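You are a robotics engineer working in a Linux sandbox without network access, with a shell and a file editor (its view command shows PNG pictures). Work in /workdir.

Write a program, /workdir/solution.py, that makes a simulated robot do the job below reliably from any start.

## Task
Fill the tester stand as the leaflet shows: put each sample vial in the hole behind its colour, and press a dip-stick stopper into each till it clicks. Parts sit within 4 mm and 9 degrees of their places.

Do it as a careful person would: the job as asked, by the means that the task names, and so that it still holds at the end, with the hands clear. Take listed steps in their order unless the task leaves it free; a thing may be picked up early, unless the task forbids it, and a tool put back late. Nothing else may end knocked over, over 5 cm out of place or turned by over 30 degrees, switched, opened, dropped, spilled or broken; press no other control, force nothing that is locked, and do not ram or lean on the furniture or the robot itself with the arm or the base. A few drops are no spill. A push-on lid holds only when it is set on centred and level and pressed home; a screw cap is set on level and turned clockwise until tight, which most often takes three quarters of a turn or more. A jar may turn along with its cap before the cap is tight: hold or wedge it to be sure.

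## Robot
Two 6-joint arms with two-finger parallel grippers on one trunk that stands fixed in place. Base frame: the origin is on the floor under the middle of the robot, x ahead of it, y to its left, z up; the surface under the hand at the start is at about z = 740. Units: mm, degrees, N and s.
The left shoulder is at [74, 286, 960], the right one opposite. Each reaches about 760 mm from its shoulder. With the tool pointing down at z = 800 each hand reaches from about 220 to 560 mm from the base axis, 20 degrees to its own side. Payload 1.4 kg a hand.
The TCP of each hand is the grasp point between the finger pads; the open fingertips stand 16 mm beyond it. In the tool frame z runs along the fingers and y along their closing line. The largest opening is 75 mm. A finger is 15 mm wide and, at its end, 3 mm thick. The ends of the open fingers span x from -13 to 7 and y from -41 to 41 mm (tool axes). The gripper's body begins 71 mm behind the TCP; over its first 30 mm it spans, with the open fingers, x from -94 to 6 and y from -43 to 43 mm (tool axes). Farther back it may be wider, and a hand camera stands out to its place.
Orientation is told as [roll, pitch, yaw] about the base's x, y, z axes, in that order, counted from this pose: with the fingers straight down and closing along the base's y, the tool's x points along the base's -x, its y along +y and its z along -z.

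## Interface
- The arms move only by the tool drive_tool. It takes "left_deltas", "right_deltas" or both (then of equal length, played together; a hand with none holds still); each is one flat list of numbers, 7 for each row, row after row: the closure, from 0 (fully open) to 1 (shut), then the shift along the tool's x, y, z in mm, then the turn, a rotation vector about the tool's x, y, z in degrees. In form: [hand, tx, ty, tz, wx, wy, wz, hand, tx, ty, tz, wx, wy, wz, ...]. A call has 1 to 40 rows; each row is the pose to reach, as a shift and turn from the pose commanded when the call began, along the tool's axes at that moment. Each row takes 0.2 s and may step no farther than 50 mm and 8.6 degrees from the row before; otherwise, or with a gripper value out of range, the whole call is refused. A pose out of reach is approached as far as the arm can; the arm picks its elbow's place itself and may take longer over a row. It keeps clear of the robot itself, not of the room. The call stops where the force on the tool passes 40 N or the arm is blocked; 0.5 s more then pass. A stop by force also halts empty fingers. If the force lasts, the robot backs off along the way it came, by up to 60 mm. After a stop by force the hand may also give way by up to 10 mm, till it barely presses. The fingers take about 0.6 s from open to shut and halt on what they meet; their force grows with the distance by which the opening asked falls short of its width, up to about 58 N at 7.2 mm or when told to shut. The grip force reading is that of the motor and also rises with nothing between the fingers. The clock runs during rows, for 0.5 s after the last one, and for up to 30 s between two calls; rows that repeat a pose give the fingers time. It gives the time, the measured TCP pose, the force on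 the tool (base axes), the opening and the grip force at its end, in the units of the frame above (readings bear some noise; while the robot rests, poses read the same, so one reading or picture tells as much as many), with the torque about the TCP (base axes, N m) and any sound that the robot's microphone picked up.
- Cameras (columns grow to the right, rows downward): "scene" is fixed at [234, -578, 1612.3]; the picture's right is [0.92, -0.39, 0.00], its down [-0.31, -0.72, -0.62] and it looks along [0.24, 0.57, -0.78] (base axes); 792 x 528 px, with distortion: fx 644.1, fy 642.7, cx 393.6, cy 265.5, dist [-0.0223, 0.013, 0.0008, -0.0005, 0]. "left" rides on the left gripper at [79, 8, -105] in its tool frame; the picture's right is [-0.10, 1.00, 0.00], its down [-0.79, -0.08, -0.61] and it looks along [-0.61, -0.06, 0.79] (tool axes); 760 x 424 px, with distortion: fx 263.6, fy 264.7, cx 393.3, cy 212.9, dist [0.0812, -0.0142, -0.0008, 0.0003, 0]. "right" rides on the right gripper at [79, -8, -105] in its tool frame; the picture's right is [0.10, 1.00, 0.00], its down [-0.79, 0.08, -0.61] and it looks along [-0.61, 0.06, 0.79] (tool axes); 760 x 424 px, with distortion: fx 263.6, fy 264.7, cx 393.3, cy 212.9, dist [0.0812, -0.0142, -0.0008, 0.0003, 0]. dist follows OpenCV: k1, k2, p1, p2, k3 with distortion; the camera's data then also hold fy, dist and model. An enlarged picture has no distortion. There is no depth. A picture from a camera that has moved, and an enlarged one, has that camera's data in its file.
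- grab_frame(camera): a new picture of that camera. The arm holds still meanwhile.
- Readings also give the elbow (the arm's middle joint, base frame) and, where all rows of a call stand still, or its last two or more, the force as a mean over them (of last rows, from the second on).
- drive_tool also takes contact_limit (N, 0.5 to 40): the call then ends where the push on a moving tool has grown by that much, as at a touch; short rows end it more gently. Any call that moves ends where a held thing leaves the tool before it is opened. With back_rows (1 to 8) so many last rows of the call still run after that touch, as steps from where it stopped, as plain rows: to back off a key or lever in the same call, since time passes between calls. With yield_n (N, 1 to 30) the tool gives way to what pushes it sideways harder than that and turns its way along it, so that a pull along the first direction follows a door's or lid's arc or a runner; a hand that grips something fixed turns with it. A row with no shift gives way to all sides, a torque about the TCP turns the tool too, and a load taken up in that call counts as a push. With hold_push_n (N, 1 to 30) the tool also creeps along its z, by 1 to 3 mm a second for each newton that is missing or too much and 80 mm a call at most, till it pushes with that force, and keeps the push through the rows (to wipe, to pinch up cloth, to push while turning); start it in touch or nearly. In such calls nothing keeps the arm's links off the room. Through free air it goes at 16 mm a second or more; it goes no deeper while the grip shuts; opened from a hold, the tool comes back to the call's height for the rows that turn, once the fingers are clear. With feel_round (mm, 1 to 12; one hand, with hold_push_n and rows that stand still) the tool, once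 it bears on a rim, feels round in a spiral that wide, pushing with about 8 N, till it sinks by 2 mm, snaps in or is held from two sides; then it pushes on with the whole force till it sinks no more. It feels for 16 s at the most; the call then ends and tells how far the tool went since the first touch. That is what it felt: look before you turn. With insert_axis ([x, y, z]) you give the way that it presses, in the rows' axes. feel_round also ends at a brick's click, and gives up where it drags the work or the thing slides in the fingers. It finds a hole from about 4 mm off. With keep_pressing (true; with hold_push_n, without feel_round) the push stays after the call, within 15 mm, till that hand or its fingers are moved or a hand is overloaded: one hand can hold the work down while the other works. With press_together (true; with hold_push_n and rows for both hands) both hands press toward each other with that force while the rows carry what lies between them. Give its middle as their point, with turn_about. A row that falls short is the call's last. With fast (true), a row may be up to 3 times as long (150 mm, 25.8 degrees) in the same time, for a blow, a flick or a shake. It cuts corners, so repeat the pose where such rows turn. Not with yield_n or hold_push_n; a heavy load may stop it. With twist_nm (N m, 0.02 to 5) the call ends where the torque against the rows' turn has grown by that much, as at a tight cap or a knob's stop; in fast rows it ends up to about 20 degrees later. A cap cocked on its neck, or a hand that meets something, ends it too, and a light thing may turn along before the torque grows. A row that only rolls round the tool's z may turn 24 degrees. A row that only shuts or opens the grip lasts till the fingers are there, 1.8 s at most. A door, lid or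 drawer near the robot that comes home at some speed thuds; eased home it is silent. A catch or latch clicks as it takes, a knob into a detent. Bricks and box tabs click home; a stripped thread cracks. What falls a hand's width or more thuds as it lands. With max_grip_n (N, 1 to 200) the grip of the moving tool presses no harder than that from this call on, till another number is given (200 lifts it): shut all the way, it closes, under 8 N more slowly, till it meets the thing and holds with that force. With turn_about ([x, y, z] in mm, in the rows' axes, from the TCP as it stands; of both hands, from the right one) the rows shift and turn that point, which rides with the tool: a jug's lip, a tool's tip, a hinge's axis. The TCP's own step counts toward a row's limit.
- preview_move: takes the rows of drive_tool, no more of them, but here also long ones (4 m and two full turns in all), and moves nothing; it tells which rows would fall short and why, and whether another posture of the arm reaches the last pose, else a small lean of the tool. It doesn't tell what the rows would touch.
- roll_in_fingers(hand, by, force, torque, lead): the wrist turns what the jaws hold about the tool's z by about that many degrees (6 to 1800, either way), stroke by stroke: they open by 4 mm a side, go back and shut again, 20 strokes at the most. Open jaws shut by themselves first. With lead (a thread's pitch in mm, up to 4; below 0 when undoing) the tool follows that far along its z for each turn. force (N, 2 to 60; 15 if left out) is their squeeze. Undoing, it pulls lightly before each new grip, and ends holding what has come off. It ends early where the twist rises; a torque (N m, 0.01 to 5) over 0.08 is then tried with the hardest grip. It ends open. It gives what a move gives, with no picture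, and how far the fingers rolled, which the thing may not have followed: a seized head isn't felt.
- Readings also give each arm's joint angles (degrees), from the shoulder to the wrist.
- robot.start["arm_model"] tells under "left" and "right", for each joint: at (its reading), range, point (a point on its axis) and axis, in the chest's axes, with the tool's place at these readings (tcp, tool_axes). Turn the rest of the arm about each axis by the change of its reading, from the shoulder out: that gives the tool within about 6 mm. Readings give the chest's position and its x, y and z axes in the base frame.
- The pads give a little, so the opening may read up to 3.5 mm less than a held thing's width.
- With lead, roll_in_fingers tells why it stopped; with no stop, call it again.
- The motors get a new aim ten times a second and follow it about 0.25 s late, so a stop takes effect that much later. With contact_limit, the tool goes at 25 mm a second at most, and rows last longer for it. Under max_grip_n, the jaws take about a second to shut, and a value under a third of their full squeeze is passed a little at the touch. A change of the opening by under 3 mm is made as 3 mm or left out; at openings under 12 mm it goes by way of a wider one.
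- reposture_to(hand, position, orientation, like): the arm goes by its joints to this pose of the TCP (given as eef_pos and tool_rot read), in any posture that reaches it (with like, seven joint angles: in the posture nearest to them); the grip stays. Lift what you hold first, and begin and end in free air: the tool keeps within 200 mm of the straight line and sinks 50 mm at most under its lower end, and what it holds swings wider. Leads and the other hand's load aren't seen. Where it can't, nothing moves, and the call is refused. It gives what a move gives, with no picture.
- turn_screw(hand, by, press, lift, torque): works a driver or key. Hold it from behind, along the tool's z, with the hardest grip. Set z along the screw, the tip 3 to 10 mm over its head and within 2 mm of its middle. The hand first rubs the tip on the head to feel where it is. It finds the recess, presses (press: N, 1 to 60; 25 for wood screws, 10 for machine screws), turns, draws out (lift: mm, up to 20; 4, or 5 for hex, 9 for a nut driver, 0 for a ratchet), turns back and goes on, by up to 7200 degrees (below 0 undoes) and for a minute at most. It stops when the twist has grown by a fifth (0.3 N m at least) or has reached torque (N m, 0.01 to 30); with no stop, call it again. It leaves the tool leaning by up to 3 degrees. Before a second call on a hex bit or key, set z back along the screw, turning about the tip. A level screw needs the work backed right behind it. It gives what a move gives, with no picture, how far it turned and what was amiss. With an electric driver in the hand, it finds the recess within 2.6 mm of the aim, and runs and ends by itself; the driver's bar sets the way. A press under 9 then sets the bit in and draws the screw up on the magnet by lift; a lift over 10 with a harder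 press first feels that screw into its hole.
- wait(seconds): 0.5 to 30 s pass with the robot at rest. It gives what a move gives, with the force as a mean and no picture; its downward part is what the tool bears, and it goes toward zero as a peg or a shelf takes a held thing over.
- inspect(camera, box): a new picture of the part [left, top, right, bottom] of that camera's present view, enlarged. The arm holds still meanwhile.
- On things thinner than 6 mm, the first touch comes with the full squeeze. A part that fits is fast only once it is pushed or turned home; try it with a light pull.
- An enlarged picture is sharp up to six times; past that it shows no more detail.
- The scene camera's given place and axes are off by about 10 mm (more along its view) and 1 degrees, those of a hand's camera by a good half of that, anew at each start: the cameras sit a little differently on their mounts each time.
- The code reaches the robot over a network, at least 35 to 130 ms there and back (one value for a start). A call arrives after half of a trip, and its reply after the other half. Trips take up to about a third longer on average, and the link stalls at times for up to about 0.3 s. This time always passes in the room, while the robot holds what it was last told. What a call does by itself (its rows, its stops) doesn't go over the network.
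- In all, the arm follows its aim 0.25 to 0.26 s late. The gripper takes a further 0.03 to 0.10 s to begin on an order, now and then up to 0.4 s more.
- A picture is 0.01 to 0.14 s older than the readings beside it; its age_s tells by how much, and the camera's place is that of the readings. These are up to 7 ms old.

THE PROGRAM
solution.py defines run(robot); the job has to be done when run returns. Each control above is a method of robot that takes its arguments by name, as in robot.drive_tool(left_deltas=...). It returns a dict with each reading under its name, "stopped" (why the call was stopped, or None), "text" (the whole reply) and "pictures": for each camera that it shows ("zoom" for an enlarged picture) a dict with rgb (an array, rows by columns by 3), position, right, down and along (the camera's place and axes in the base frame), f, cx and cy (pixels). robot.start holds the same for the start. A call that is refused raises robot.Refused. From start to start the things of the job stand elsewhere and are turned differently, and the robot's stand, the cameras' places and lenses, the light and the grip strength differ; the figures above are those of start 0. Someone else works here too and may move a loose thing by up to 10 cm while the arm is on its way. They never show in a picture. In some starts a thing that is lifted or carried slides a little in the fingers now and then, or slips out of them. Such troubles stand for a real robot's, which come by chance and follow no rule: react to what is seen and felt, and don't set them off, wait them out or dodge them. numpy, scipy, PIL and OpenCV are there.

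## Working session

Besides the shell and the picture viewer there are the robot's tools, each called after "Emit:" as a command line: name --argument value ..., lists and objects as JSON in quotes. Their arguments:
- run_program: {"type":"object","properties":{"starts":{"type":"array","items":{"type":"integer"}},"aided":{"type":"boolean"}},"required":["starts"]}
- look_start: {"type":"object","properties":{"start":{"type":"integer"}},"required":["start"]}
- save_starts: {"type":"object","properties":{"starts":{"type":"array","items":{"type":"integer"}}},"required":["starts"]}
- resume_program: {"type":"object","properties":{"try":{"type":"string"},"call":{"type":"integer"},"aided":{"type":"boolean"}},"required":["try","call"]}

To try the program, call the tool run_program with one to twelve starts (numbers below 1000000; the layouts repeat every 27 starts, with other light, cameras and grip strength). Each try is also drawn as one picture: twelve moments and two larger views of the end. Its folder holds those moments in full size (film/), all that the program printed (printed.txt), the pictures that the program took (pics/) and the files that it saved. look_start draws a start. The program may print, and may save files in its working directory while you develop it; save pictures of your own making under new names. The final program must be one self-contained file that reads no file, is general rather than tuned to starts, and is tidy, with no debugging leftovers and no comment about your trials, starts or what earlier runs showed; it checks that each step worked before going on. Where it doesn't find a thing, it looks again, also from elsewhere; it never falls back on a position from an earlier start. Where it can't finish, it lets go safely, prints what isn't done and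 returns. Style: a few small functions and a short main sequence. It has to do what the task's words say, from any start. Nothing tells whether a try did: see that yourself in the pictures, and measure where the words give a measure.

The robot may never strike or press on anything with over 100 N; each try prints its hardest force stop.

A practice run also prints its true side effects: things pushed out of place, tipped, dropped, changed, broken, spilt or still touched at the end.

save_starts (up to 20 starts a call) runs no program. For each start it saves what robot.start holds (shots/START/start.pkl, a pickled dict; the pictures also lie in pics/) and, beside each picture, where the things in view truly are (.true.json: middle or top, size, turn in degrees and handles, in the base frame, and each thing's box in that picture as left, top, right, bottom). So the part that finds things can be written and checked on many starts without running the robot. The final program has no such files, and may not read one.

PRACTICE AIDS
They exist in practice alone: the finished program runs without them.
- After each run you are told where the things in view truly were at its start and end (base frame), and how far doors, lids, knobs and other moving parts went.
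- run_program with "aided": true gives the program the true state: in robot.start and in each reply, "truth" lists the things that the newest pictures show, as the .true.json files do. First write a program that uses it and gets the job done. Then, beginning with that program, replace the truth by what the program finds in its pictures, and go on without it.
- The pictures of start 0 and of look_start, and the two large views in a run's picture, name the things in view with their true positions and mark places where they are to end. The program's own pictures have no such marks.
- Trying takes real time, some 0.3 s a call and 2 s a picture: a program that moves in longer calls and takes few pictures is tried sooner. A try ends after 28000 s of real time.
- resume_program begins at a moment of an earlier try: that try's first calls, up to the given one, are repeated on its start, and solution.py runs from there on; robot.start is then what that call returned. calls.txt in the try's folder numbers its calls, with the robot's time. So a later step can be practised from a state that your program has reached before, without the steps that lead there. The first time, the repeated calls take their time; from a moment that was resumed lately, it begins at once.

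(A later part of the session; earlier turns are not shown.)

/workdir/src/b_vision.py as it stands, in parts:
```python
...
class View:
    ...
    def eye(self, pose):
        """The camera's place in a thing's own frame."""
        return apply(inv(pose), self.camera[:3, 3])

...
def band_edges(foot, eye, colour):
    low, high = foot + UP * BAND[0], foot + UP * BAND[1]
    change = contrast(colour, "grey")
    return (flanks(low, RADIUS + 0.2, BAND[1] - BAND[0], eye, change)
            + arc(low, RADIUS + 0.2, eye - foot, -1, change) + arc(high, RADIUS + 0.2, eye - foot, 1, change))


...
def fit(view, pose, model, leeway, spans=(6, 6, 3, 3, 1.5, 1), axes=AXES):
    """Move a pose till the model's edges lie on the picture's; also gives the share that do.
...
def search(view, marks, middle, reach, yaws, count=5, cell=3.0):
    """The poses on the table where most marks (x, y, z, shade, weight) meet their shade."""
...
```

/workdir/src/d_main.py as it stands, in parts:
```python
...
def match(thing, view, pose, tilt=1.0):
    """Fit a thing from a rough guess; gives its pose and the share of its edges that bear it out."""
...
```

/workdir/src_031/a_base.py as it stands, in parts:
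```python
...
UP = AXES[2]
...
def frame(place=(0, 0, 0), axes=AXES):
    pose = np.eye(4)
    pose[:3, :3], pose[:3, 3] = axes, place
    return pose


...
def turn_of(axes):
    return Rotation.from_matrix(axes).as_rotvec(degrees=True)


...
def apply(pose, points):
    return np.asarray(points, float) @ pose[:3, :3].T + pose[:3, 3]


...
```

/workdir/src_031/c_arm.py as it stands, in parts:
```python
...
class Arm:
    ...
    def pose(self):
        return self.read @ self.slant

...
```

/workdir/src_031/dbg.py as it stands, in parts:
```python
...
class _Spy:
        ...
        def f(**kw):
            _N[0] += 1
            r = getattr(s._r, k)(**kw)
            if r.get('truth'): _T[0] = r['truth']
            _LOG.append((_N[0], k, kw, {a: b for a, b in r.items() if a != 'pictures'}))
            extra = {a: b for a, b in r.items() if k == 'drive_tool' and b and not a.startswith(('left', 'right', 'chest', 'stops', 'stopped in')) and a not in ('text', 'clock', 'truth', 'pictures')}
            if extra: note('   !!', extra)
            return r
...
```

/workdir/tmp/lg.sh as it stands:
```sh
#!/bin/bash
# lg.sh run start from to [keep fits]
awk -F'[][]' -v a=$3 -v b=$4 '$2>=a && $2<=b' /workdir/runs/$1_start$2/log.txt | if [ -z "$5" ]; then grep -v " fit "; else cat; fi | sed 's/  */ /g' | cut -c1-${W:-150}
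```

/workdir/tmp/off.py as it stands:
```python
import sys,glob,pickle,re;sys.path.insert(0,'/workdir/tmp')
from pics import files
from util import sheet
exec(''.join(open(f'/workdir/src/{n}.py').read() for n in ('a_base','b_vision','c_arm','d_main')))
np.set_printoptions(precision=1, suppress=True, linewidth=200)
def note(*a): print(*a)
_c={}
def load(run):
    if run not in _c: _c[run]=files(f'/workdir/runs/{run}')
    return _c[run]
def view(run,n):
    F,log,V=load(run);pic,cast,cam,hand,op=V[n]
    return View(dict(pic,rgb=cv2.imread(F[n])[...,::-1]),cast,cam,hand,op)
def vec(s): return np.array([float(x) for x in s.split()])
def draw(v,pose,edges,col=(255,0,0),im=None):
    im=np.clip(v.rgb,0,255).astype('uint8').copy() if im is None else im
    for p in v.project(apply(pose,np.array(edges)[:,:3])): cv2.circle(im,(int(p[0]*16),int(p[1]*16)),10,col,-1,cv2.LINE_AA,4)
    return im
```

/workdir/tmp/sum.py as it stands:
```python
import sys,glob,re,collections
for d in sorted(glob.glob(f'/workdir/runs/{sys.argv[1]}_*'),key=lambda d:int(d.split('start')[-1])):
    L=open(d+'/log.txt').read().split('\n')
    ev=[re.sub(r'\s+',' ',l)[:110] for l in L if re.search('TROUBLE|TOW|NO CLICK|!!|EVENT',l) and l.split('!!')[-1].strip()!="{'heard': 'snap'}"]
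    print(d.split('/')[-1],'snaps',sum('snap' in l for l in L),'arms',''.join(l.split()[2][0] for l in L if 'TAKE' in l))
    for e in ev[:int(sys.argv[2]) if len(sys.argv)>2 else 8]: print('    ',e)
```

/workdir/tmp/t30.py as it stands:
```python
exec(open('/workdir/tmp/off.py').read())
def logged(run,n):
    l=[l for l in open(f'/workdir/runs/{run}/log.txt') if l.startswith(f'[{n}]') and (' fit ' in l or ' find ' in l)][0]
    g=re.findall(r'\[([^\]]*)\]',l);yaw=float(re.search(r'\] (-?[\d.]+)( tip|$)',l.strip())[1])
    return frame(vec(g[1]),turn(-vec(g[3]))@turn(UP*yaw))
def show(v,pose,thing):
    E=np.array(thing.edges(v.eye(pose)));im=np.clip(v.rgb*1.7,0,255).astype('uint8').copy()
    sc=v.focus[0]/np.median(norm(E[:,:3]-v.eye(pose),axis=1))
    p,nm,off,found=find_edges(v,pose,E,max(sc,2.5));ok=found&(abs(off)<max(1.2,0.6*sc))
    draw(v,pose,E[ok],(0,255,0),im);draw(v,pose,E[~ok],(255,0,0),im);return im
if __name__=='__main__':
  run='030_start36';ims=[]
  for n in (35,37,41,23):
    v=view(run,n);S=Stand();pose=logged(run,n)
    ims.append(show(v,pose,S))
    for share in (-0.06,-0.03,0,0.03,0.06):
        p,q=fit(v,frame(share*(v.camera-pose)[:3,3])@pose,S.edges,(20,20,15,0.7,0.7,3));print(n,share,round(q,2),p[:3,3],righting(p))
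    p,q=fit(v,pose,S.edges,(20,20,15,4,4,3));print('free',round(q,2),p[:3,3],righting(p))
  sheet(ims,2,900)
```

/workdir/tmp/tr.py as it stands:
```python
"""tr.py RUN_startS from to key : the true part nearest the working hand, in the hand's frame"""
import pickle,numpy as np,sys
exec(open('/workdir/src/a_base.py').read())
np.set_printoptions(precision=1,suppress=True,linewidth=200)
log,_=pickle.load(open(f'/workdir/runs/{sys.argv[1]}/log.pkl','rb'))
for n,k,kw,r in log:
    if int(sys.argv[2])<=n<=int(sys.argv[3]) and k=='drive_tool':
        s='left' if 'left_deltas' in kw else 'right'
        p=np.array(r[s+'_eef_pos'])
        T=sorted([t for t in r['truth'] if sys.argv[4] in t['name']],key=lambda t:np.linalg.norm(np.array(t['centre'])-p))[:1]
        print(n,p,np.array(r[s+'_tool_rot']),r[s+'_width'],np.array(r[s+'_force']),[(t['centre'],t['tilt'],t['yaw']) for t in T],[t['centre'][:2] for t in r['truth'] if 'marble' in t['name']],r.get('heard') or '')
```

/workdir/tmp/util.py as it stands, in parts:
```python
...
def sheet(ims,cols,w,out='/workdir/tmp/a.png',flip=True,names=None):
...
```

Emit:
run_program --starts '[52,53,54,55,56,57,58,59,60,61,62,63]' --aided true

```text
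start 52: the program ran to its end; ended at 473 s after 408 calls; force stops 0; side effects: none; picture: runs/033_start52/film.png
truly, at the start (base frame, mm): marble tester stand middle [511.0, -42.0, 753.0], turned -80.0 degrees; pink sample vial middle [544.0, 182.0, 768.0], turned -103.0 degrees; green sample vial middle [498.0, 154.0, 768.0], turned -103.0 degrees; yellow sample vial middle [553.0, 219.0, 768.0], turned -103.0 degrees; purple sample vial middle [516.0, 228.0, 768.0], turned -103.0 degrees; orange sample vial middle [535.0, 145.0, 768.0], turned -103.0 degrees; blue sample vial middle [507.0, 191.0, 768.0], turned -103.0 degrees; dip-stick stopper middle [391.0, -211.0, 772.0], turned -72.0 degrees; dip-stick stopper middle [403.0, -247.0, 772.0], turned -72.0 degrees; dip-stick stopper middle [415.0, -284.0, 772.0], turned -72.0 degrees; dip-stick stopper middle [428.0, -200.0, 772.0], turned -72.0 degrees; dip-stick stopper middle [439.0, -236.0, 772.0], turned -72.0 degrees; dip-stick stopper middle [451.0, -272.0, 772.0], turned -72.0 degrees; yellow roll-on bottle middle [495.0, -510.0, 773.0], turned -90.0 degrees; purple roll-on bottle middle [495.0, -454.0, 773.0], turned -90.0 degrees; blue roll-on bottle middle [495.0, -398.0, 773.0], turned -90.0 degrees
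truly, at the end (base frame, mm): marble tester stand middle [511.0, -42.0, 753.0], turned -80.0 degrees; pink sample vial middle [506.0, 44.0, 771.0], turned -121.0 degrees; green sample vial middle [512.0, 11.0, 771.0], turned -115.0 degrees; yellow sample vial middle [518.0, -23.0, 771.0], turned -131.0 degrees; purple sample vial middle [524.0, -57.0, 771.0], turned -134.0 degrees; orange sample vial middle [529.0, -90.0, 771.0], turned -124.0 degrees; blue sample vial middle [536.0, -123.0, 771.0], turned -131.0 degrees; dip-stick stopper middle [506.0, 44.0, 781.0], turned -51.0 degrees; dip-stick stopper middle [512.0, 11.0, 781.0], turned -46.0 degrees; dip-stick stopper middle [518.0, -23.0, 781.0], turned -44.0 degrees; dip-stick stopper middle [524.0, -57.0, 781.0], turned -61.0 degrees; dip-stick stopper middle [529.0, -90.0, 781.0], turned -58.0 degrees; dip-stick stopper middle [536.0, -123.0, 781.0], turned -56.0 degrees; stopper block middle [416.0, -242.0, 763.0], turned -72.0 degrees; blue roll-on bottle middle [495.0, -398.0, 773.0], turned -90.0 degrees; purple roll-on bottle middle [495.0, -454.0, 773.0], turned -90.0 degrees

start 53: the program ran to its end; ended at 497 s after 418 calls; force stops 0; side effects: none; picture: runs/033_start53/film.png
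truly, at the start (base frame, mm): marble tester stand middle [514.0, 97.0, 753.0], turned -147.0 degrees; pink sample vial middle [462.0, 287.0, 768.0], turned -125.0 degrees; green sample vial middle [409.0, 278.0, 768.0], turned -125.0 degrees; yellow sample vial middle [484.0, 318.0, 768.0], turned -125.0 degrees; purple sample vial middle [453.0, 340.0, 768.0], turned -125.0 degrees; orange sample vial middle [440.0, 256.0, 768.0], turned -125.0 degrees; blue sample vial middle [431.0, 309.0, 768.0], turned -125.0 degrees; dip-stick stopper middle [477.0, -58.0, 772.0], turned -59.0 degrees; dip-stick stopper middle [497.0, -91.0, 772.0], turned -59.0 degrees; dip-stick stopper middle [517.0, -123.0, 772.0], turned -59.0 degrees; dip-stick stopper middle [510.0, -38.0, 772.0], turned -59.0 degrees; dip-stick stopper middle [529.0, -71.0, 772.0], turned -59.0 degrees; dip-stick stopper middle [549.0, -103.0, 772.0], turned -59.0 degrees; vial block middle [446.0, 298.0, 748.0], turned -125.0 degrees; yellow roll-on bottle middle [495.0, -360.0, 773.0], turned -90.0 degrees; purple roll-on bottle middle [495.0, -304.0, 773.0], turned -90.0 degrees
truly, at the end (base frame, mm): marble tester stand middle [515.0, 97.0, 753.0], turned -147.0 degrees; pink sample vial middle [591.0, 135.0, 771.0], turned -140.0 degrees; green sample vial middle [562.0, 117.0, 771.0], turned -141.0 degrees; yellow sample vial middle [535.0, 99.0, 771.0], turned -152.0 degrees; purple sample vial middle [506.0, 80.0, 771.0], turned -158.0 degrees; orange sample vial middle [478.0, 61.0, 771.0], turned -146.0 degrees; blue sample vial middle [449.0, 43.0, 771.0], turned -161.0 degrees; dip-stick stopper middle [591.0, 135.0, 781.0], turned -35.0 degrees; dip-stick stopper middle [535.0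, 99.0, 781.0], turned -43.0 degrees; dip-stick stopper middle [506.0, 80.0, 781.0], turned -40.0 degrees; dip-stick stopper middle [562.0, 117.0, 781.0], turned -45.0 degrees; dip-stick stopper middle [478.0, 61.0, 781.0], turned -44.0 degrees; dip-stick stopper middle [449.0, 43.0, 781.0], turned -40.0 degrees; vial block middle [434.0, 298.0, 748.0], turned -126.0 degrees; purple roll-on bottle middle [495.0, -304.0, 773.0], turned -90.0 degrees; blue roll-on bottle middle [495.0, -248.0, 773.0], turned -90.0 degrees

start 54: the program ran to its end; ended at 508 s after 429 calls; force stops 0; side effects: none; picture: runs/033_start54/film.png
truly, at the start (base frame, mm): marble tester stand middle [492.0, -86.0, 753.0], turned 161.0 degrees; pink sample vial middle [511.0, 185.0, 768.0], turned -60.0 degrees; green sample vial middle [497.0, 133.0, 768.0], turned -60.0 degrees; yellow sample vial middle [492.0, 218.0, 768.0], turned -60.0 degrees; purple sample vial middle [459.0, 199.0, 768.0], turned -60.0 degrees; orange sample vial middle [530.0, 152.0, 768.0], turned -60.0 degrees; blue sample vial middle [478.0, 166.0, 768.0], turned -60.0 degrees; dip-stick stopper middle [404.0, -239.0, 772.0], turned -67.0 degrees; dip-stick stopper middle [419.0, -274.0, 772.0], turned -67.0 degrees; dip-stick stopper middle [434.0, -309.0, 772.0], turned -67.0 degrees; dip-stick stopper middle [439.0, -224.0, 772.0], turned -67.0 degrees; dip-stick stopper middle [454.0, -259.0, 772.0], turned -67.0 degrees; dip-stick stopper middle [469.0, -294.0, 772.0], turned -67.0 degrees; stopper block middle [437.0, -267.0, 763.0], turned -67.0 degrees; blue roll-on bottle middle [445.0, -398.0, 773.0], turned -90.0 degrees; red roll-on bottle middle [505.0, -398.0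, 773.0], turned -90.0 degrees
truly, at the end (base frame, mm): marble tester stand middle [481.0, -58.0, 753.0], turned 162.0 degrees; pink sample vial middle [558.0, -95.0, 771.0], turned -83.0 degrees; green sample vial middle [526.0, -84.0, 771.0], turned -77.0 degrees; yellow sample vial middle [493.0, -73.0, 771.0], turned -94.0 degrees; purple sample vial middle [461.0, -62.0, 771.0], turned -84.0 degrees; orange sample vial middle [429.0, -52.0, 771.0], turned -84.0 degrees; blue sample vial middle [397.0, -42.0, 771.0], turned -88.0 degrees; dip-stick stopper middle [558.0, -95.0, 781.0], turned -55.0 degrees; dip-stick stopper middle [526.0, -84.0, 781.0], turned -46.0 degrees; dip-stick stopper middle [493.0, -73.0, 781.0], turned -34.0 degrees; dip-stick stopper middle [461.0, -62.0, 781.0], turned -48.0 degrees; dip-stick stopper middle [429.0, -52.0, 781.0], turned -38.0 degrees; dip-stick stopper middle [397.0, -42.0, 781.0], turned -29.0 degrees; blue roll-on bottle middle [445.0, -398.0, 773.0], turned -90.0 degrees; purple roll-on bottle middle [445.0, -454.0, 773.0], turned -90.0 degrees; stopper block middle [432.0, -268.0, 763.0], turned -67.0 degrees

start 55: the program ran to its end; ended at 505 s after 409 calls; force stops 0; side effects: none; picture: runs/033_start55/film.png
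truly, at the start (base frame, mm): marble tester stand middle [555.0, 33.0, 753.0], turned -75.0 degrees; pink sample vial middle [500.0, 255.0, 768.0], turned -76.0 degrees; green sample vial middle [472.0, 209.0, 768.0], turned -76.0 degrees; yellow sample vial middle [491.0, 292.0, 768.0], turned -76.0 degrees; purple sample vial middle [454.0, 283.0, 768.0], turned -76.0 degrees; orange sample vial middle [509.0, 218.0, 768.0], turned -76.0 degrees; blue sample vial middle [463.0, 246.0, 768.0], turned -76.0 degrees; dip-stick stopper middle [469.0, -134.0, 772.0], turned -86.0 degrees; dip-stick stopper middle [471.0, -172.0, 772.0], turned -86.0 degrees; dip-stick stopper middle [474.0, -210.0, 772.0], turned -86.0 degrees; dip-stick stopper middle [507.0, -132.0, 772.0], turned -86.0 degrees; dip-stick stopper middle [509.0, -170.0, 772.0], turned -86.0 degrees; dip-stick stopper middle [512.0, -208.0, 772.0], turned -86.0 degrees; yellow roll-on bottle middle [495.0, -410.0, 773.0], turned -90.0 degrees; purple roll-on bottle middle [495.0, -354.0, 773.0], turned -90.0 degrees; green roll-on bottle middle [555.0, -410.0, 773.0], turned -90.0 degrees
truly, at the end (base frame, mm): marble tester stand middle [555.0, 33.0, 753.0], turned -75.0 degrees; pink sample vial middle [542.0, 117.0, 771.0], turned -90.0 degrees; green sample vial middle [552.0, 84.0, 771.0], turned -87.0 degrees; yellow sample vial middle [560.0, 51.0, 771.0], turned -102.0 degrees; purple sample vial middle [569.0, 18.0, 771.0], turned -104.0 degrees; orange sample vial middle [578.0, -14.0, 771.0], turned -100.0 degrees; blue sample vial middle [587.0, -47.0, 771.0], turned -102.0 degrees; dip-stick stopper middle [560.0, 51.0, 781.0], turned -73.0 degrees; dip-stick stopper middle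 [552.0, 84.0, 781.0], turned -66.0 degrees; dip-stick stopper middle [542.0, 117.0, 781.0], turned -58.0 degrees; dip-stick stopper middle [587.0, -47.0, 781.0], turned -82.0 degrees; dip-stick stopper middle [578.0, -14.0, 781.0], turned -74.0 degrees; dip-stick stopper middle [569.0, 18.0, 781.0], turned -67.0 degrees; purple roll-on bottle middle [495.0, -354.0, 773.0], turned -90.0 degrees; yellow roll-on bottle middle [495.0, -410.0, 773.0], turned -90.0 degrees; blue roll-on bottle middle [495.0, -298.0, 773.0], turned -90.0 degrees

start 56: the program ran to its end; ended at 506 s after 427 calls; force stops 0; side effects: none; picture: runs/033_start56/film.png
truly, at the start (base frame, mm): marble tester stand middle [518.0, 64.0, 753.0], turned -27.0 degrees; pink sample vial middle [605.0, 252.0, 768.0], turned -99.0 degrees; green sample vial middle [562.0, 220.0, 768.0], turned -99.0 degrees; yellow sample vial middle [611.0, 289.0, 768.0], turned -99.0 degrees; purple sample vial middle [573.0, 295.0, 768.0], turned -99.0 degrees; orange sample vial middle [599.0, 214.0, 768.0], turned -99.0 degrees; blue sample vial middle [567.0, 258.0, 768.0], turned -99.0 degrees; dip-stick stopper middle [521.0, -65.0, 772.0], turned -107.0 degrees; dip-stick stopper middle [510.0, -101.0, 772.0], turned -107.0 degrees; dip-stick stopper middle [500.0, -138.0, 772.0], turned -107.0 degrees; dip-stick stopper middle [558.0, -75.0, 772.0], turned -107.0 degrees; dip-stick stopper middle [547.0, -112.0, 772.0], turned -107.0 degrees; dip-stick stopper middle [536.0, -148.0, 772.0], turned -107.0 degrees; yellow roll-on bottle middle [545.0, -410.0, 773.0], turned -90.0 degrees; purple roll-on bottle middle [545.0, -354.0, 773.0], turned -90.0 degrees; blue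 roll-on bottle middle [545.0, -298.0, 773.0], turned -90.0 degrees
truly, at the end (base frame, mm): marble tester stand middle [518.0, 64.0, 753.0], turned -27.0 degrees; pink sample vial middle [447.0, 112.0, 771.0], turned -118.0 degrees; green sample vial middle [477.0, 96.0, 771.0], turned -113.0 degrees; yellow sample vial middle [507.0, 80.0, 771.0], turned -126.0 degrees; purple sample vial middle [537.0, 65.0, 771.0], turned -128.0 degrees; orange sample vial middle [567.0, 49.0, 771.0], turned -116.0 degrees; blue sample vial middle [598.0, 34.0, 771.0], turned -121.0 degrees; dip-stick stopper middle [507.0, 80.0, 781.0], turned -106.0 degrees; dip-stick stopper middle [567.0, 49.0, 781.0], turned -97.0 degrees; dip-stick stopper middle [598.0, 34.0, 781.0], turned -94.0 degrees; dip-stick stopper middle [447.0, 112.0, 781.0], turned -84.0 degrees; dip-stick stopper middle [477.0, 96.0, 781.0], turned -81.0 degrees; dip-stick stopper middle [537.0, 65.0, 781.0], turned -86.0 degrees; purple roll-on bottle middle [545.0, -354.0, 773.0], turned -90.0 degrees; yellow roll-on bottle middle [545.0, -410.0, 773.0], turned -90.0 degrees; blue roll-on bottle middle [545.0, -298.0, 773.0], turned -90.0 degrees

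start 57: the program ran to its end; ended at 546 s after 459 calls; force stops 0; side effects: none; picture: runs/033_start57/film.png
truly, at the start (base frame, mm): marble tester stand middle [545.0, -69.0, 753.0], turned 22.0 degrees; pink sample vial middle [534.0, 103.0, 768.0], turned -92.0 degrees; green sample vial middle [495.0, 66.0, 768.0], turned -92.0 degrees; yellow sample vial middle [535.0, 141.0, 768.0], turned -92.0 degrees; purple sample vial middle [497.0, 142.0, 768.0], turned -92.0 degrees; orange sample vial middle [533.0, 65.0, 768.0], turned -92.0 degrees; blue sample vial middle [496.0, 104.0, 768.0], turned -92.0 degrees; dip-stick stopper middle [545.0, -193.0, 772.0], turned -82.0 degrees; dip-stick stopper middle [550.0, -231.0, 772.0], turned -82.0 degrees; dip-stick stopper middle [555.0, -269.0, 772.0], turned -82.0 degrees; dip-stick stopper middle [583.0, -188.0, 772.0], turned -82.0 degrees; dip-stick stopper middle [588.0, -226.0, 772.0], turned -82.0 degrees; dip-stick stopper middle [593.0, -263.0, 772.0], turned -82.0 degrees; vial block middle [515.0, 103.0, 748.0], turned -92.0 degrees; stopper block middle [569.0, -228.0, 763.0], turned -82.0 degrees; blue roll-on bottle middle [495.0, -448.0, 773.0], turned -90.0 degrees
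truly, at the end (base frame, mm): marble tester stand middle [545.0, -69.0, 753.0], turned 22.0 degrees; pink sample vial middle [463.0, -92.0, 771.0], turned -113.0 degrees; green sample vial middle [495.0, -79.0, 771.0], turned -102.0 degrees; yellow sample vial middle [525.0, -66.0, 771.0], turned -111.0 degrees; purple sample vial middle [557.0, -53.0, 771.0], turned -112.0 degrees; orange sample vial middle [588.0, -40.0, 771.0], turned -98.0 degrees; blue sample vial middle [620.0, -27.0, 771.0], turned -110.0 degrees; dip-stick stopper middle [588.0, -40.0, 781.0], turned -69.0 degrees; dip-stick stopper middle [620.0, -27.0, 781.0], turned -64.0 degrees; dip-stick stopper middle [557.0, -53.0, 781.0], turned -58.0 degrees; dip-stick stopper middle [495.0, -79.0, 781.0], turned -67.0 degrees; dip-stick stopper middle [525.0, -66.0, 781.0], turned -63.0 degrees; dip-stick stopper middle [463.0, -92.0, 781.0], turned -57.0 degrees; blue roll-on bottle middle [495.0, -448.0, 773.0], turned -90.0 degrees; purple roll-on bottle middle [495.0, -504.0, 773.0], turned -90.0 degrees; red roll-on bottle middle [555.0, -448.0, 773.0], turned -90.0 degrees

start 58: the program ran to its end; ended at 504 s after 415 calls; force stops 0; side effects: none; picture: runs/033_start58/film.png
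truly, at the start (base frame, mm): marble tester stand middle [567.0, 2.0, 753.0], turned 143.0 degrees; pink sample vial middle [510.0, 167.0, 768.0], turned -118.0 degrees; green sample vial middle [458.0, 152.0, 768.0], turned -118.0 degrees; yellow sample vial middle [528.0, 201.0, 768.0], turned -118.0 degrees; purple sample vial middle [494.0, 219.0, 768.0], turned -118.0 degrees; orange sample vial middle [492.0, 134.0, 768.0], turned -118.0 degrees; blue sample vial middle [476.0, 185.0, 768.0], turned -118.0 degrees; dip-stick stopper middle [470.0, -192.0, 772.0], turned -71.0 degrees; dip-stick stopper middle [483.0, -228.0, 772.0], turned -71.0 degrees; dip-stick stopper middle [495.0, -264.0, 772.0], turned -71.0 degrees; dip-stick stopper middle [506.0, -180.0, 772.0], turned -71.0 degrees; dip-stick stopper middle [519.0, -216.0, 772.0], turned -71.0 degrees; dip-stick stopper middle [531.0, -252.0, 772.0], turned -71.0 degrees; stopper block middle [501.0, -222.0, 763.0], turned -71.0 degrees; blue roll-on bottle middle [445.0, -348.0, 773.0], turned -90.0 degrees; red roll-on bottle middle [505.0, -348.0, 773.0], turned -90.0 degrees
truly, at the end (base frame, mm): marble tester stand middle [567.0, 2.0, 753.0], turned 143.0 degrees; pink sample vial middle [629.0, -58.0, 771.0], turned -143.0 degrees; green sample vial middle [602.0, -37.0, 771.0], turned -131.0 degrees; yellow sample vial middle [575.0, -17.0, 771.0], turned -142.0 degrees; purple sample vial middle [547.0, 3.0, 771.0], turned -140.0 degrees; orange sample vial middle [520.0, 24.0, 771.0], turned -127.0 degrees; blue sample vial middle [493.0, 44.0, 771.0], turned -135.0 degrees; dip-stick stopper middle [629.0, -58.0, 781.0], turned -63.0 degrees; dip-stick stopper middle [602.0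, -37.0, 781.0], turned -53.0 degrees; dip-stick stopper middle [575.0, -17.0, 781.0], turned -47.0 degrees; dip-stick stopper middle [547.0, 3.0, 781.0], turned -53.0 degrees; dip-stick stopper middle [520.0, 24.0, 781.0], turned -45.0 degrees; dip-stick stopper middle [493.0, 44.0, 781.0], turned -38.0 degrees; blue roll-on bottle middle [445.0, -348.0, 773.0], turned -90.0 degrees; purple roll-on bottle middle [445.0, -404.0, 773.0], turned -90.0 degrees; yellow roll-on bottle middle [445.0, -460.0, 773.0], turned -90.0 degrees

start 59: the program ran to its end; ended at 486 s after 417 calls; force stops 0; side effects: none; picture: runs/033_start59/film.png
truly, at the start (base frame, mm): marble tester stand middle [530.0, 18.0, 753.0], turned 52.0 degrees; pink sample vial middle [503.0, 211.0, 768.0], turned -85.0 degrees; green sample vial middle [468.0, 170.0, 768.0], turned -85.0 degrees; yellow sample vial middle [499.0, 249.0, 768.0], turned -85.0 degrees; purple sample vial middle [462.0, 246.0, 768.0], turned -85.0 degrees; orange sample vial middle [506.0, 173.0, 768.0], turned -85.0 degrees; blue sample vial middle [465.0, 208.0, 768.0], turned -85.0 degrees; dip-stick stopper middle [485.0, -167.0, 772.0], turned -77.0 degrees; dip-stick stopper middle [494.0, -204.0, 772.0], turned -77.0 degrees; dip-stick stopper middle [502.0, -241.0, 772.0], turned -77.0 degrees; dip-stick stopper middle [522.0, -159.0, 772.0], turned -77.0 degrees; dip-stick stopper middle [531.0, -196.0, 772.0], turned -77.0 degrees; dip-stick stopper middle [539.0, -233.0, 772.0], turned -77.0 degrees; yellow roll-on bottle middle [445.0, -460.0, 773.0], turned -90.0 degrees; purple roll-on bottle middle [445.0, -404.0, 773.0], turned -90.0 degrees; blue roll-on bottle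 middle [445.0, -348.0, 773.0], turned -90.0 degrees
truly, at the end (base frame, mm): marble tester stand middle [530.0, 18.0, 753.0], turned 52.0 degrees; pink sample vial middle [469.0, -43.0, 771.0], turned -115.0 degrees; green sample vial middle [491.0, -16.0, 771.0], turned -105.0 degrees; yellow sample vial middle [511.0, 10.0, 771.0], turned -102.0 degrees; purple sample vial middle [532.0, 37.0, 771.0], turned -107.0 degrees; orange sample vial middle [553.0, 64.0, 771.0], turned -95.0 degrees; blue sample vial middle [574.0, 91.0, 771.0], turned -93.0 degrees; dip-stick stopper middle [532.0, 37.0, 781.0], turned -61.0 degrees; dip-stick stopper middle [574.0, 91.0, 781.0], turned -52.0 degrees; dip-stick stopper middle [553.0, 64.0, 781.0], turned -47.0 degrees; dip-stick stopper middle [469.0, -43.0, 781.0], turned -62.0 degrees; dip-stick stopper middle [511.0, 10.0, 781.0], turned -55.0 degrees; dip-stick stopper middle [491.0, -16.0, 781.0], turned -51.0 degrees; blue roll-on bottle middle [445.0, -348.0, 773.0], turned -90.0 degrees; purple roll-on bottle middle [445.0, -404.0, 773.0], turned -90.0 degrees; yellow roll-on bottle middle [445.0, -460.0, 773.0], turned -90.0 degrees

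start 60: the program ran to its end; ended at 553 s after 440 calls; force stops 0; side effects: none; picture: runs/033_start60/film.png
truly, at the start (base frame, mm): marble tester stand middle [678.0, 77.0, 753.0], turned -22.0 degrees; pink sample vial middle [579.0, 272.0, 768.0], turned -96.0 degrees; green sample vial middle [537.0, 239.0, 768.0], turned -96.0 degrees; yellow sample vial middle [583.0, 310.0, 768.0], turned -96.0 degrees; purple sample vial middle [545.0, 314.0, 768.0], turned -96.0 degrees; orange sample vial middle [575.0, 235.0, 768.0], turned -96.0 degrees; blue sample vial middle [541.0, 276.0, 768.0], turned -96.0 degrees; dip-stick stopper middle [519.0, -71.0, 772.0], turned -110.0 degrees; dip-stick stopper middle [506.0, -107.0, 772.0], turned -110.0 degrees; dip-stick stopper middle [493.0, -143.0, 772.0], turned -110.0 degrees; dip-stick stopper middle [554.0, -84.0, 772.0], turned -110.0 degrees; dip-stick stopper middle [542.0, -120.0, 772.0], turned -110.0 degrees; dip-stick stopper middle [529.0, -156.0, 772.0], turned -110.0 degrees; yellow roll-on bottle middle [595.0, -410.0, 773.0], turned -90.0 degrees; purple roll-on bottle middle [595.0, -354.0, 773.0], turned -90.0 degrees; blue roll-on bottle middle [595.0, -298.0, 773.0], turned -90.0 degrees
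truly, at the end (base frame, mm): marble tester stand middle [573.0, 117.0, 753.0], turned -22.0 degrees; pink sample vial middle [498.0, 158.0, 771.0], turned -109.0 degrees; green sample vial middle [529.0, 145.0, 771.0], turned -104.0 degrees; yellow sample vial middle [561.0, 133.0, 771.0], turned -116.0 degrees; purple sample vial middle [593.0, 120.0, 771.0], turned -118.0 degrees; orange sample vial middle [624.0, 107.0, 771.0], turned -108.0 degrees; blue sample vial middle [656.0, 93.0, 771.0], turned -112.0 degrees; dip-stick stopper middle [656.0, 93.0, 781.0], turned -90.0 degrees; dip-stick stopper middle [624.0, 107.0, 781.0], turned -86.0 degrees; dip-stick stopper middle [593.0, 120.0, 781.0], turned -81.0 degrees; dip-stick stopper middle [561.0, 133.0, 781.0], turned -91.0 degrees; dip-stick stopper middle [498.0, 158.0, 781.0], turned -85.0 degrees; dip-stick stopper middle [529.0, 145.0, 781.0], turned -83.0 degrees; vial block middle [547.0, 276.0, 748.0], turned -95.0 degrees; purple roll-on bottle middle [595.0, -354.0, 773.0], turned -90.0 degrees; yellow roll-on bottle middle [595.0, -410.0, 773.0], turned -90.0 degrees

start 61: the program ran to its end; ended at 652 s after 540 calls; force stops 0; side effects: none; picture: runs/033_start61/film.png
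truly, at the start (base frame, mm): marble tester stand middle [472.0, -40.0, 753.0], turned -60.0 degrees; pink sample vial middle [515.0, 172.0, 768.0], turned -119.0 degrees; green sample vial middle [464.0, 157.0, 768.0], turned -119.0 degrees; yellow sample vial middle [534.0, 205.0, 768.0], turned -119.0 degrees; purple sample vial middle [500.0, 223.0, 768.0], turned -119.0 degrees; orange sample vial middle [497.0, 139.0, 768.0], turned -119.0 degrees; blue sample vial middle [482.0, 190.0, 768.0], turned -119.0 degrees; dip-stick stopper middle [500.0, -216.0, 772.0], turned -84.0 degrees; dip-stick stopper middle [504.0, -254.0, 772.0], turned -84.0 degrees; dip-stick stopper middle [508.0, -292.0, 772.0], turned -84.0 degrees; dip-stick stopper middle [538.0, -212.0, 772.0], turned -84.0 degrees; dip-stick stopper middle [542.0, -250.0, 772.0], turned -84.0 degrees; dip-stick stopper middle [546.0, -288.0, 772.0], turned -84.0 degrees; purple roll-on bottle middle [445.0, -454.0, 773.0], turned -90.0 degrees; yellow roll-on bottle middle [445.0, -510.0, 773.0], turned -90.0 degrees; blue roll-on bottle middle [445.0, -398.0, 773.0], turned -90.0 degrees
truly, at the end (base frame, mm): marble tester stand middle [472.0, -40.0, 753.0], turned -60.0 degrees; pink sample vial middle [438.0, 38.0, 771.0], turned -138.0 degrees; green sample vial middle [455.0, 9.0, 771.0], turned -134.0 degrees; yellow sample vial middle [471.0, -20.0, 771.0], turned -147.0 degrees; purple sample vial middle [488.0, -50.0, 771.0], turned -149.0 degrees; orange sample vial middle [472.0, 202.0, 756.0], turned -125.0 degrees; blue sample vial middle [522.0, -109.0, 771.0], turned -147.0 degrees; dip-stick stopper middle [455.0, 9.0, 781.0], turned -57.0 degrees; dip-stick stopper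 middle [438.0, 38.0, 781.0], turned -47.0 degrees; dip-stick stopper middle [522.0, -109.0, 781.0], turned -62.0 degrees; dip-stick stopper middle [533.0, -213.0, 772.0], turned -84.0 degrees; dip-stick stopper middle [471.0, -20.0, 781.0], turned -56.0 degrees; dip-stick stopper middle [488.0, -50.0, 781.0], turned -53.0 degrees; blue roll-on bottle middle [445.0, -398.0, 773.0], turned -90.0 degrees; purple roll-on bottle middle [445.0, -454.0, 773.0], turned -90.0 degrees; yellow roll-on bottle middle [445.0, -510.0, 773.0], turned -90.0 degrees
Not done: the vial for orange, as no orange vial was found.

start 62: the program ran to its end; ended at 519 s after 445 calls; force stops 0; side effects: none; picture: runs/033_start62/film.png
truly, at the start (base frame, mm): marble tester stand middle [497.0, -20.0, 753.0], turned 136.0 degrees; pink sample vial middle [503.0, 173.0, 768.0], turned -111.0 degrees; green sample vial middle [454.0, 151.0, 768.0], turned -111.0 degrees; yellow sample vial middle [517.0, 208.0, 768.0], turned -111.0 degrees; purple sample vial middle [481.0, 222.0, 768.0], turned -111.0 degrees; orange sample vial middle [490.0, 137.0, 768.0], turned -111.0 degrees; blue sample vial middle [468.0, 186.0, 768.0], turned -111.0 degrees; dip-stick stopper middle [475.0, -203.0, 772.0], turned -114.0 degrees; dip-stick stopper middle [460.0, -238.0, 772.0], turned -114.0 degrees; dip-stick stopper middle [445.0, -273.0, 772.0], turned -114.0 degrees; dip-stick stopper middle [510.0, -219.0, 772.0], turned -114.0 degrees; dip-stick stopper middle [495.0, -254.0, 772.0], turned -114.0 degrees; dip-stick stopper middle [479.0, -288.0, 772.0], turned -114.0 degrees; yellow roll-on bottle middle [445.0, -460.0, 773.0], turned -90.0 degrees;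 purple roll-on bottle middle [445.0, -404.0, 773.0], turned -90.0 degrees; blue roll-on bottle middle [445.0, -348.0, 773.0], turned -90.0 degrees
truly, at the end (base frame, mm): marble tester stand middle [497.0, -20.0, 753.0], turned 136.0 degrees; pink sample vial middle [551.0, -86.0, 771.0], turned -148.0 degrees; green sample vial middle [526.0, -63.0, 771.0], turned -128.0 degrees; yellow sample vial middle [502.0, -39.0, 771.0], turned -143.0 degrees; purple sample vial middle [477.0, -16.0, 771.0], turned -137.0 degrees; orange sample vial middle [453.0, 8.0, 771.0], turned -123.0 degrees; blue sample vial middle [428.0, 31.0, 771.0], turned -142.0 degrees; dip-stick stopper middle [477.0, -16.0, 781.0], turned -98.0 degrees; dip-stick stopper middle [526.0, -63.0, 781.0], turned -99.0 degrees; dip-stick stopper middle [551.0, -86.0, 781.0], turned -95.0 degrees; dip-stick stopper middle [428.0, 31.0, 781.0], turned -83.0 degrees; dip-stick stopper middle [453.0, 8.0, 781.0], turned -83.0 degrees; dip-stick stopper middle [502.0, -39.0, 781.0], turned -85.0 degrees; blue roll-on bottle middle [445.0, -348.0, 773.0], turned -90.0 degrees; purple roll-on bottle middle [445.0, -404.0, 773.0], turned -90.0 degrees; yellow roll-on bottle middle [445.0, -460.0, 773.0], turned -90.0 degrees

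start 63: the program ran to its end; ended at 523 s after 447 calls; force stops 0; side effects: none; picture: runs/033_start63/film.png
truly, at the start (base frame, mm): marble tester stand middle [575.0, 102.0, 753.0], turned -6.0 degrees; pink sample vial middle [586.0, 251.0, 768.0], turned -66.0 degrees; green sample vial middle [567.0, 200.0, 768.0], turned -66.0 degrees; yellow sample vial middle [571.0, 285.0, 768.0], turned -66.0 degrees; purple sample vial middle [536.0, 270.0, 768.0], turned -66.0 degrees; orange sample vial middle [602.0, 216.0, 768.0], turned -66.0 degrees; blue sample vial middle [552.0, 235.0, 768.0], turned -66.0 degrees; dip-stick stopper middle [483.0, -68.0, 772.0], turned -80.0 degrees; dip-stick stopper middle [489.0, -105.0, 772.0], turned -80.0 degrees; dip-stick stopper middle [496.0, -143.0, 772.0], turned -80.0 degrees; dip-stick stopper middle [520.0, -61.0, 772.0], turned -80.0 degrees; dip-stick stopper middle [527.0, -98.0, 772.0], turned -80.0 degrees; dip-stick stopper middle [534.0, -136.0, 772.0], turned -80.0 degrees; yellow roll-on bottle middle [495.0, -410.0, 773.0], turned -90.0 degrees; purple roll-on bottle middle [495.0, -354.0, 773.0], turned -90.0 degrees; vial block middle [569.0, 243.0, 748.0], turned -66.0 degrees
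truly, at the end (base frame, mm): marble tester stand middle [561.0, 107.0, 753.0], turned -5.0 degrees; pink sample vial middle [478.0, 125.0, 771.0], turned -84.0 degrees; green sample vial middle [512.0, 122.0, 771.0], turned -74.0 degrees; yellow sample vial middle [546.0, 118.0, 771.0], turned -85.0 degrees; purple sample vial middle [580.0, 115.0, 771.0], turned -85.0 degrees; orange sample vial middle [614.0, 112.0, 771.0], turned -89.0 degrees; blue sample vial middle [648.0, 109.0, 771.0], turned -76.0 degrees; dip-stick stopper middle [648.0, 109.0, 781.0], turned -56.0 degrees; dip-stick stopper middle [580.0, 115.0, 781.0], turned -56.0 degrees; dip-stick stopper middle [512.0, 122.0, 781.0], turned -58.0 degrees; dip-stick stopper middle [614.0, 112.0, 781.0], turned -63.0 degrees; dip-stick stopper middle [546.0, 118.0, 781.0], turned -61.0 degrees; dip-stick stopper middle [478.0, 125.0, 781.0], turned -55.0 degrees; purple roll-on bottle middle [495.0, -354.0, 773.0], turned -90.0 degrees; yellow roll-on bottle middle [495.0, -410.0, 773.0], turned -90.0 degrees; blue roll-on bottle middle [495.0, -298.0, 773.0], turned -90.0 degrees
```

```bash
cd /workdir && python3 tmp/sum.py 033 20 | grep -v "EVENT slip"; grep -c "EVENT slip" runs/033_*/log.txt | cut -d: -f2 | tr '\n' ' '
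```

```text
033_start52 snaps 6 arms llllllrrrrrr
     [64] EVENT vial 5 0.85 [ 0.2 -0.5 -1.1]
033_start53 snaps 6 arms llllllllrrrr
033_start54 snaps 6 arms llllllrrrrrr
     [31] TOW left 2 [-0.3 0.9 0. ] 30
033_start55 snaps 6 arms llllllrrrrrr
033_start56 snaps 6 arms llllllrrrrrr
033_start57 snaps 6 arms rlllllrrrrrr
033_start58 snaps 6 arms rlllllrrrrrr
033_start59 snaps 6 arms llllllrrrrrr
033_start60 snaps 6 arms llllllllllrr
     [26] TOW left 1 [-0.9 0.5 0. ] 115
     [213] TOW left 2 [-0.9 0.5 0. ] 20
033_start61 snaps 5 arms llllllrrrrr
     [92] TROUBLE the vial did not go in
     [104] TROUBLE the vial did not go in
     [124] TROUBLE the vial did not go in
     [136] TROUBLE the vial did not go in
     [148] TROUBLE the vial did not go in
     [148] TROUBLE fill the vial did not go in
     [160] TROUBLE the vial did not go in
     [172] TROUBLE the vial did not go in
     [184] TROUBLE the vial did not go in
     [196] TROUBLE the vial did not go in
     [214] EVENT vial 4 0.0 [0. 0. 0.]
     [216] EVENT vial 4 0.0 [0. 0. 0.]
     [219] TROUBLE fill no orange vial was found
     [222] EVENT vial 4 0.0 [0. 0. 0.]
     [224] EVENT vial 4 0.0 [0. 0. 0.]
     [227] TROUBLE fill no orange vial was found
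     [230] EVENT vial 4 0.0 [0. 0. 0.]
     [232] EVENT vial 4 0.0 [0. 0. 0.]
033_start62 snaps 6 arms llllllrrrrrr
033_start63 snaps 6 arms llllllllllrr
     [26] TOW left 3 [-0.9 0.3 0. ] 20
0 1 1 1 1 3 1 2 1 3 2 1 
```

```bash
cd /workdir && W=190 tmp/lg.sh 033 61 66 150 | grep -v "miss [235]"; python3 tmp/tr.py 033_start61 76 96 "orange sample" | cut -c1-150;
```

```text
[66] miss 0 [-0.1 -0.9 2.1] [-0.3 -0.2 -1.7]
[68] miss 0 [-0.8 -0.9 1.5] [-0.3 -0.2 -2. ]
[69] grasp [21.8 1. 47.7] [-2.8 -0.9 35.5]
[74] held [-7.1 0.4 -0.1] [ 0. 9.2 -0. ] [([452.0, -31.0, 864.0], 0)] 13.0
[82] EVENT slip [array([-0.1, 9.2]), array([0.2, 8.7]), array([-0. , 9.1]), array([0.1, 8.8]), array([0.1, 8.8])]
[92] in [ 3.6 -0.3 14.4] [-1.2 1.4 5.6] slack 54.55977507250191
[92] TROUBLE the vial did not go in
[96] held [ 0.3 0.1 -0.3] [0.1 0.6 0. ] [([453.0, -38.0, 857.0], 8)] 13.0
[104] in [ 1.9 0.6 14.6] [ 4.6 -3.2 4.4] slack 53.16041569333896
[104] TROUBLE the vial did not go in
[108] held [-1.2 0.2 -0.2] [0.3 2.3 0. ] [([452.0, -35.0, 859.0], 6)] 13.0
[116] EVENT slip [array([-0.2, 2.3]), array([-0.2, 2.4]), array([0.1, 1.7]), array([0.1, 1.7]), array([-0.2, 2.3])]
[124] in [-1. 0.8 12.3] [-1.5 1.9 6.5] slack 64.75793092311687
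[124] TROUBLE the vial did not go in
[128] held [-0.2 -0. -0. ] [-0. 0.5 -0. ] [([452.0, -36.0, 860.0], 8)] 13.0
[136] in [ 2.2 1.2 13.6] [-1.8 1.8 6.8] slack 63.48714805942143
[136] TROUBLE the vial did not go in
[140] held [-0.4 -0.1 -0. ] [-0. 0.6 -0. ] [([454.0, -35.0, 857.0], 8)] 13.0
[148] in [ 4.6 0.9 13.9] [-3.4 2.9 5.1] slack 63.669419087898405
[148] TROUBLE the vial did not go in
[148] TROUBLE fill the vial did not go in
77 [363.3  29.8 907.7] [ -2.6 -30.8 -39.2] 13.0 [ 1.6 -2.5 -1. ] [([368.0, 30.0, 879.0], 0, -139.0)] [[472.0, -40.0]] 
79 [368.8  -7.2 901.4] [ -2.6 -31.2 -39.2] 13.0 [-1.6  1.7  0.9] [([374.0, -7.0, 873.0], 0, -139.0)] [[472.0, -40.0]] 
81 [428.  -12.3 897.1] [ -2.2 -31.6 -39.1] 13.0 [-2.8  2.5 -2.3] [([433.0, -13.0, 868.0], 0, -139.0)] [[472.0, -40.0]] 
84 [502.7 -72.7 857.6] [ -3.  -39.9 -38.5] 13.0 [-1.6  1.5  0.5] [([509.0, -77.0, 829.0], 9, -139.0)] [[472.0, -40.0]] 
86 [502.  -75.2 839.9] [ -3.1 -40.1 -38.6] 13.0 [-0.8 -0.5  0.8] [([510.0, -78.0, 811.0], 9, -139.0)] [[472.0, -40.0]] 
88 [500.3 -77.4 838.4] [ -3.6 -40.  -38.6] 13.0 [-0.5  0.4  0.7] [([508.0, -79.0, 809.0], 9, -139.0)] [[472.0, -40.0]] 
90 [500.3 -78.5 831.2] [ -3.7 -40.1 -38.6] 13.0 [-6.2  4.7  1.6] [([508.0, -81.0, 803.0], 9, -139.0)] [[472.0, -40.0]] 
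92 [501.4 -81.3 817.1] [ -3.7 -41.2 -38.7] 13.0 [-1.2  1.4  5.6] [([510.0, -84.0, 789.0], 10, -139.0)] [[472.0, -40.0]] 
93 [500.3 -80.6 846.7] [ -3.7 -40.3 -38.8] 13.0 [ 0.2  0.4 -1.6] [([508.0, -83.0, 817.0], 9, -139.0)] [[472.0, -40.0]] 
94 [498.9 -79.6 884. ] [ -3.7 -39.7 -38.8] 13.0 [-0.6  0.6 -0.6] [([506.0, -83.0, 854.0], 8, -140.0)] [[472.0, -40.0]] 
95 [447.1 -33.9 886.2] [ -3.7 -39.4 -38.7] 13.0 [ 2.1 -1.6  0.5] [([453.0, -38.0, 857.0], 8, -140.0)] [[472.0, -40.0]] 
```

```bash
cd /workdir && cat > tmp/t35.py <<'EOF'
exec(open('/workdir/tmp/t30.py').read().split("if __name__")[0])
from multiprocessing import Pool
def grasps(run):
    out=[]
    for l in open(f'/workdir/runs/{run}/log.txt'):
        m=re.match(r'\[(\d+)\]\s+(.*)',l)
        if not m: continue
        n,t=int(m[1]),m[2]
        if t.startswith('TAKE'): shade=t.split()[2]
        if t.startswith('grasp') and shade!='white':
            out.append(dict(run=run,n=n+1,colour=shade,at=vec(re.findall(r'\[([^\]]*)\]',t)[0])*[1,0,1],held=[],tilt=[]))
        if t.startswith('held') and shade!='white':
            out[-1]['held'].append(n);m=re.search(r'\], (\d+)\)',t);out[-1]['tilt'].append(int(m[1]) if m else -1)
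    return out
def pose_of(g,v):
    z=v.hand[2,:3];y=np.array([0,1.,0]);y=y-z*(y@z);y/=norm(y)
    return frame(g['at'],np.c_[np.cross(y,z),y,z])
def raw(g,v,pose):
    fits=[fit(v,v.hand@pose@frame(-UP*s),lambda eye: band_edges(np.zeros(3), eye, g['colour']),(4,2,4,1,6,1),(3,3,1.5,1,.5),v.hand[:3,:3]) for s in (0,6,12,-6)]
    p,q=max(fits,key=lambda f:min(f[1],.9));return inv(v.hand)@p,q
def job(g):
    v=view(g['run'],g['n']);pose=pose_of(g,v);out=[]
    for w in (v,view(g['run'],g['held'][0])):
        p,q=raw(g,w,pose);d=inv(pose)@p;out+=[q,*(apply(d,UP*30)-UP*30),turn_of(d[:3,:3])[1]]
    return out
if __name__=='__main__':
    cv2.setNumThreads(1)
    G=[g for d in sorted(glob.glob('/workdir/runs/02[89]_*')+glob.glob('/workdir/runs/03[013]_*')) for g in grasps(d.split('/')[-1])]
    R=np.array(Pool().map(job,G,10));np.set_printoptions(precision=2)
    print(len(R));print(np.percentile(R,[0,1,16,50,84,99,100],axis=0))
    print('diff',np.percentile(R[:,6:]-R[:,1:5],[0,1,16,50,84,99,100],axis=0).T)
    ims=[]
    for i in np.argsort(-abs(R[:,9]-R[:,4]))[:10]:
        g=G[i];print(g['run'],g['n'],g['colour'],g['tilt'][0],R[i])
        if len(ims)<6:
          for n in (g['n'],g['held'][0]):
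            v=view(g['run'],n);p,q=raw(g,v,pose_of(g,view(g['run'],g['n'])));p=v.hand@p
            ims.append(draw(v,p,band_edges(np.zeros(3),v.eye(p),g['colour']),(0,0,255))[:,130:630])
    sheet(ims,2,600)
EOF
python3 tmp/t35.py
```

```text
263
[[  0.    -3.27  -0.68 -10.62 -18.92   0.85  -6.22  -0.46  -0.76  -3.52]
 [  0.45  -1.96  -0.35  -0.31  -2.56   0.89  -1.73  -0.3   -0.42  -2.91]
 [  0.96  -0.38  -0.16   0.81  -0.5    0.97  -0.45  -0.15   0.65  -0.53]
 [  1.     0.46  -0.03   1.63  -0.19   1.     0.46  -0.03   1.62  -0.17]
 [  1.     1.41   0.11   2.48   0.14   1.     1.31   0.08   2.46   0.21]
 [  1.     2.84   0.3    3.48   1.34   1.     2.46   0.28   3.89   0.9 ]
 [  1.04   3.05   0.34   3.93   4.26   1.     3.05   0.43   6.88   1.63]]
diff [[-5.27 -2.01 -0.52  0.02  0.45  1.16  3.76]
 [-0.2  -0.15 -0.04 -0.    0.03  0.25  0.65]
 [-1.51 -1.13 -0.35 -0.02  0.31  1.   10.68]
 [-7.   -3.17 -0.39  0.01  0.35  2.89 18.52]]
030_start35 38 pink 0 [  0.     3.04  -0.68   1.75 -18.92   1.     0.15  -0.03   1.33  -0.39]
033_start61 70 orange 0 [ 0.65  3.05 -0.34  3.19 -9.49  1.    1.27  0.03  2.2  -0.22]
033_start62 38 pink 2 [  0.22  -1.75   0.18 -10.62   4.26   1.    -0.95   0.02   0.06  -2.74]
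030_start34 66 orange 0 [ 0.64 -0.34  0.03  1.73 -3.79  1.   -0.12  0.04  0.82  0.14]
031_start36 206 pink 1 [ 1.   -0.95 -0.05  2.82  0.09  1.   -6.22  0.43  6.88 -3.5 ]
030_start33 88 orange 1 [ 0.37 -3.27  0.06  2.72  3.1   1.    0.49  0.05  2.16 -0.35]
030_start38 158 yellow 3 [ 1.    0.02 -0.02 -0.04 -0.52  1.    0.99  0.03 -0.76 -3.52]
033_start63 84 orange 2 [ 1.    1.03  0.04  2.17 -0.28  1.   -0.32  0.12  2.24 -3.19]
028_start17 208 blue 2 [ 1.    0.94 -0.01  2.92 -0.38  1.    0.54  0.    1.87 -2.66]
031_start44 210 blue 2 [ 1.   -0.27 -0.08  1.84 -0.63  1.   -0.88 -0.24  1.37  1.63]
```

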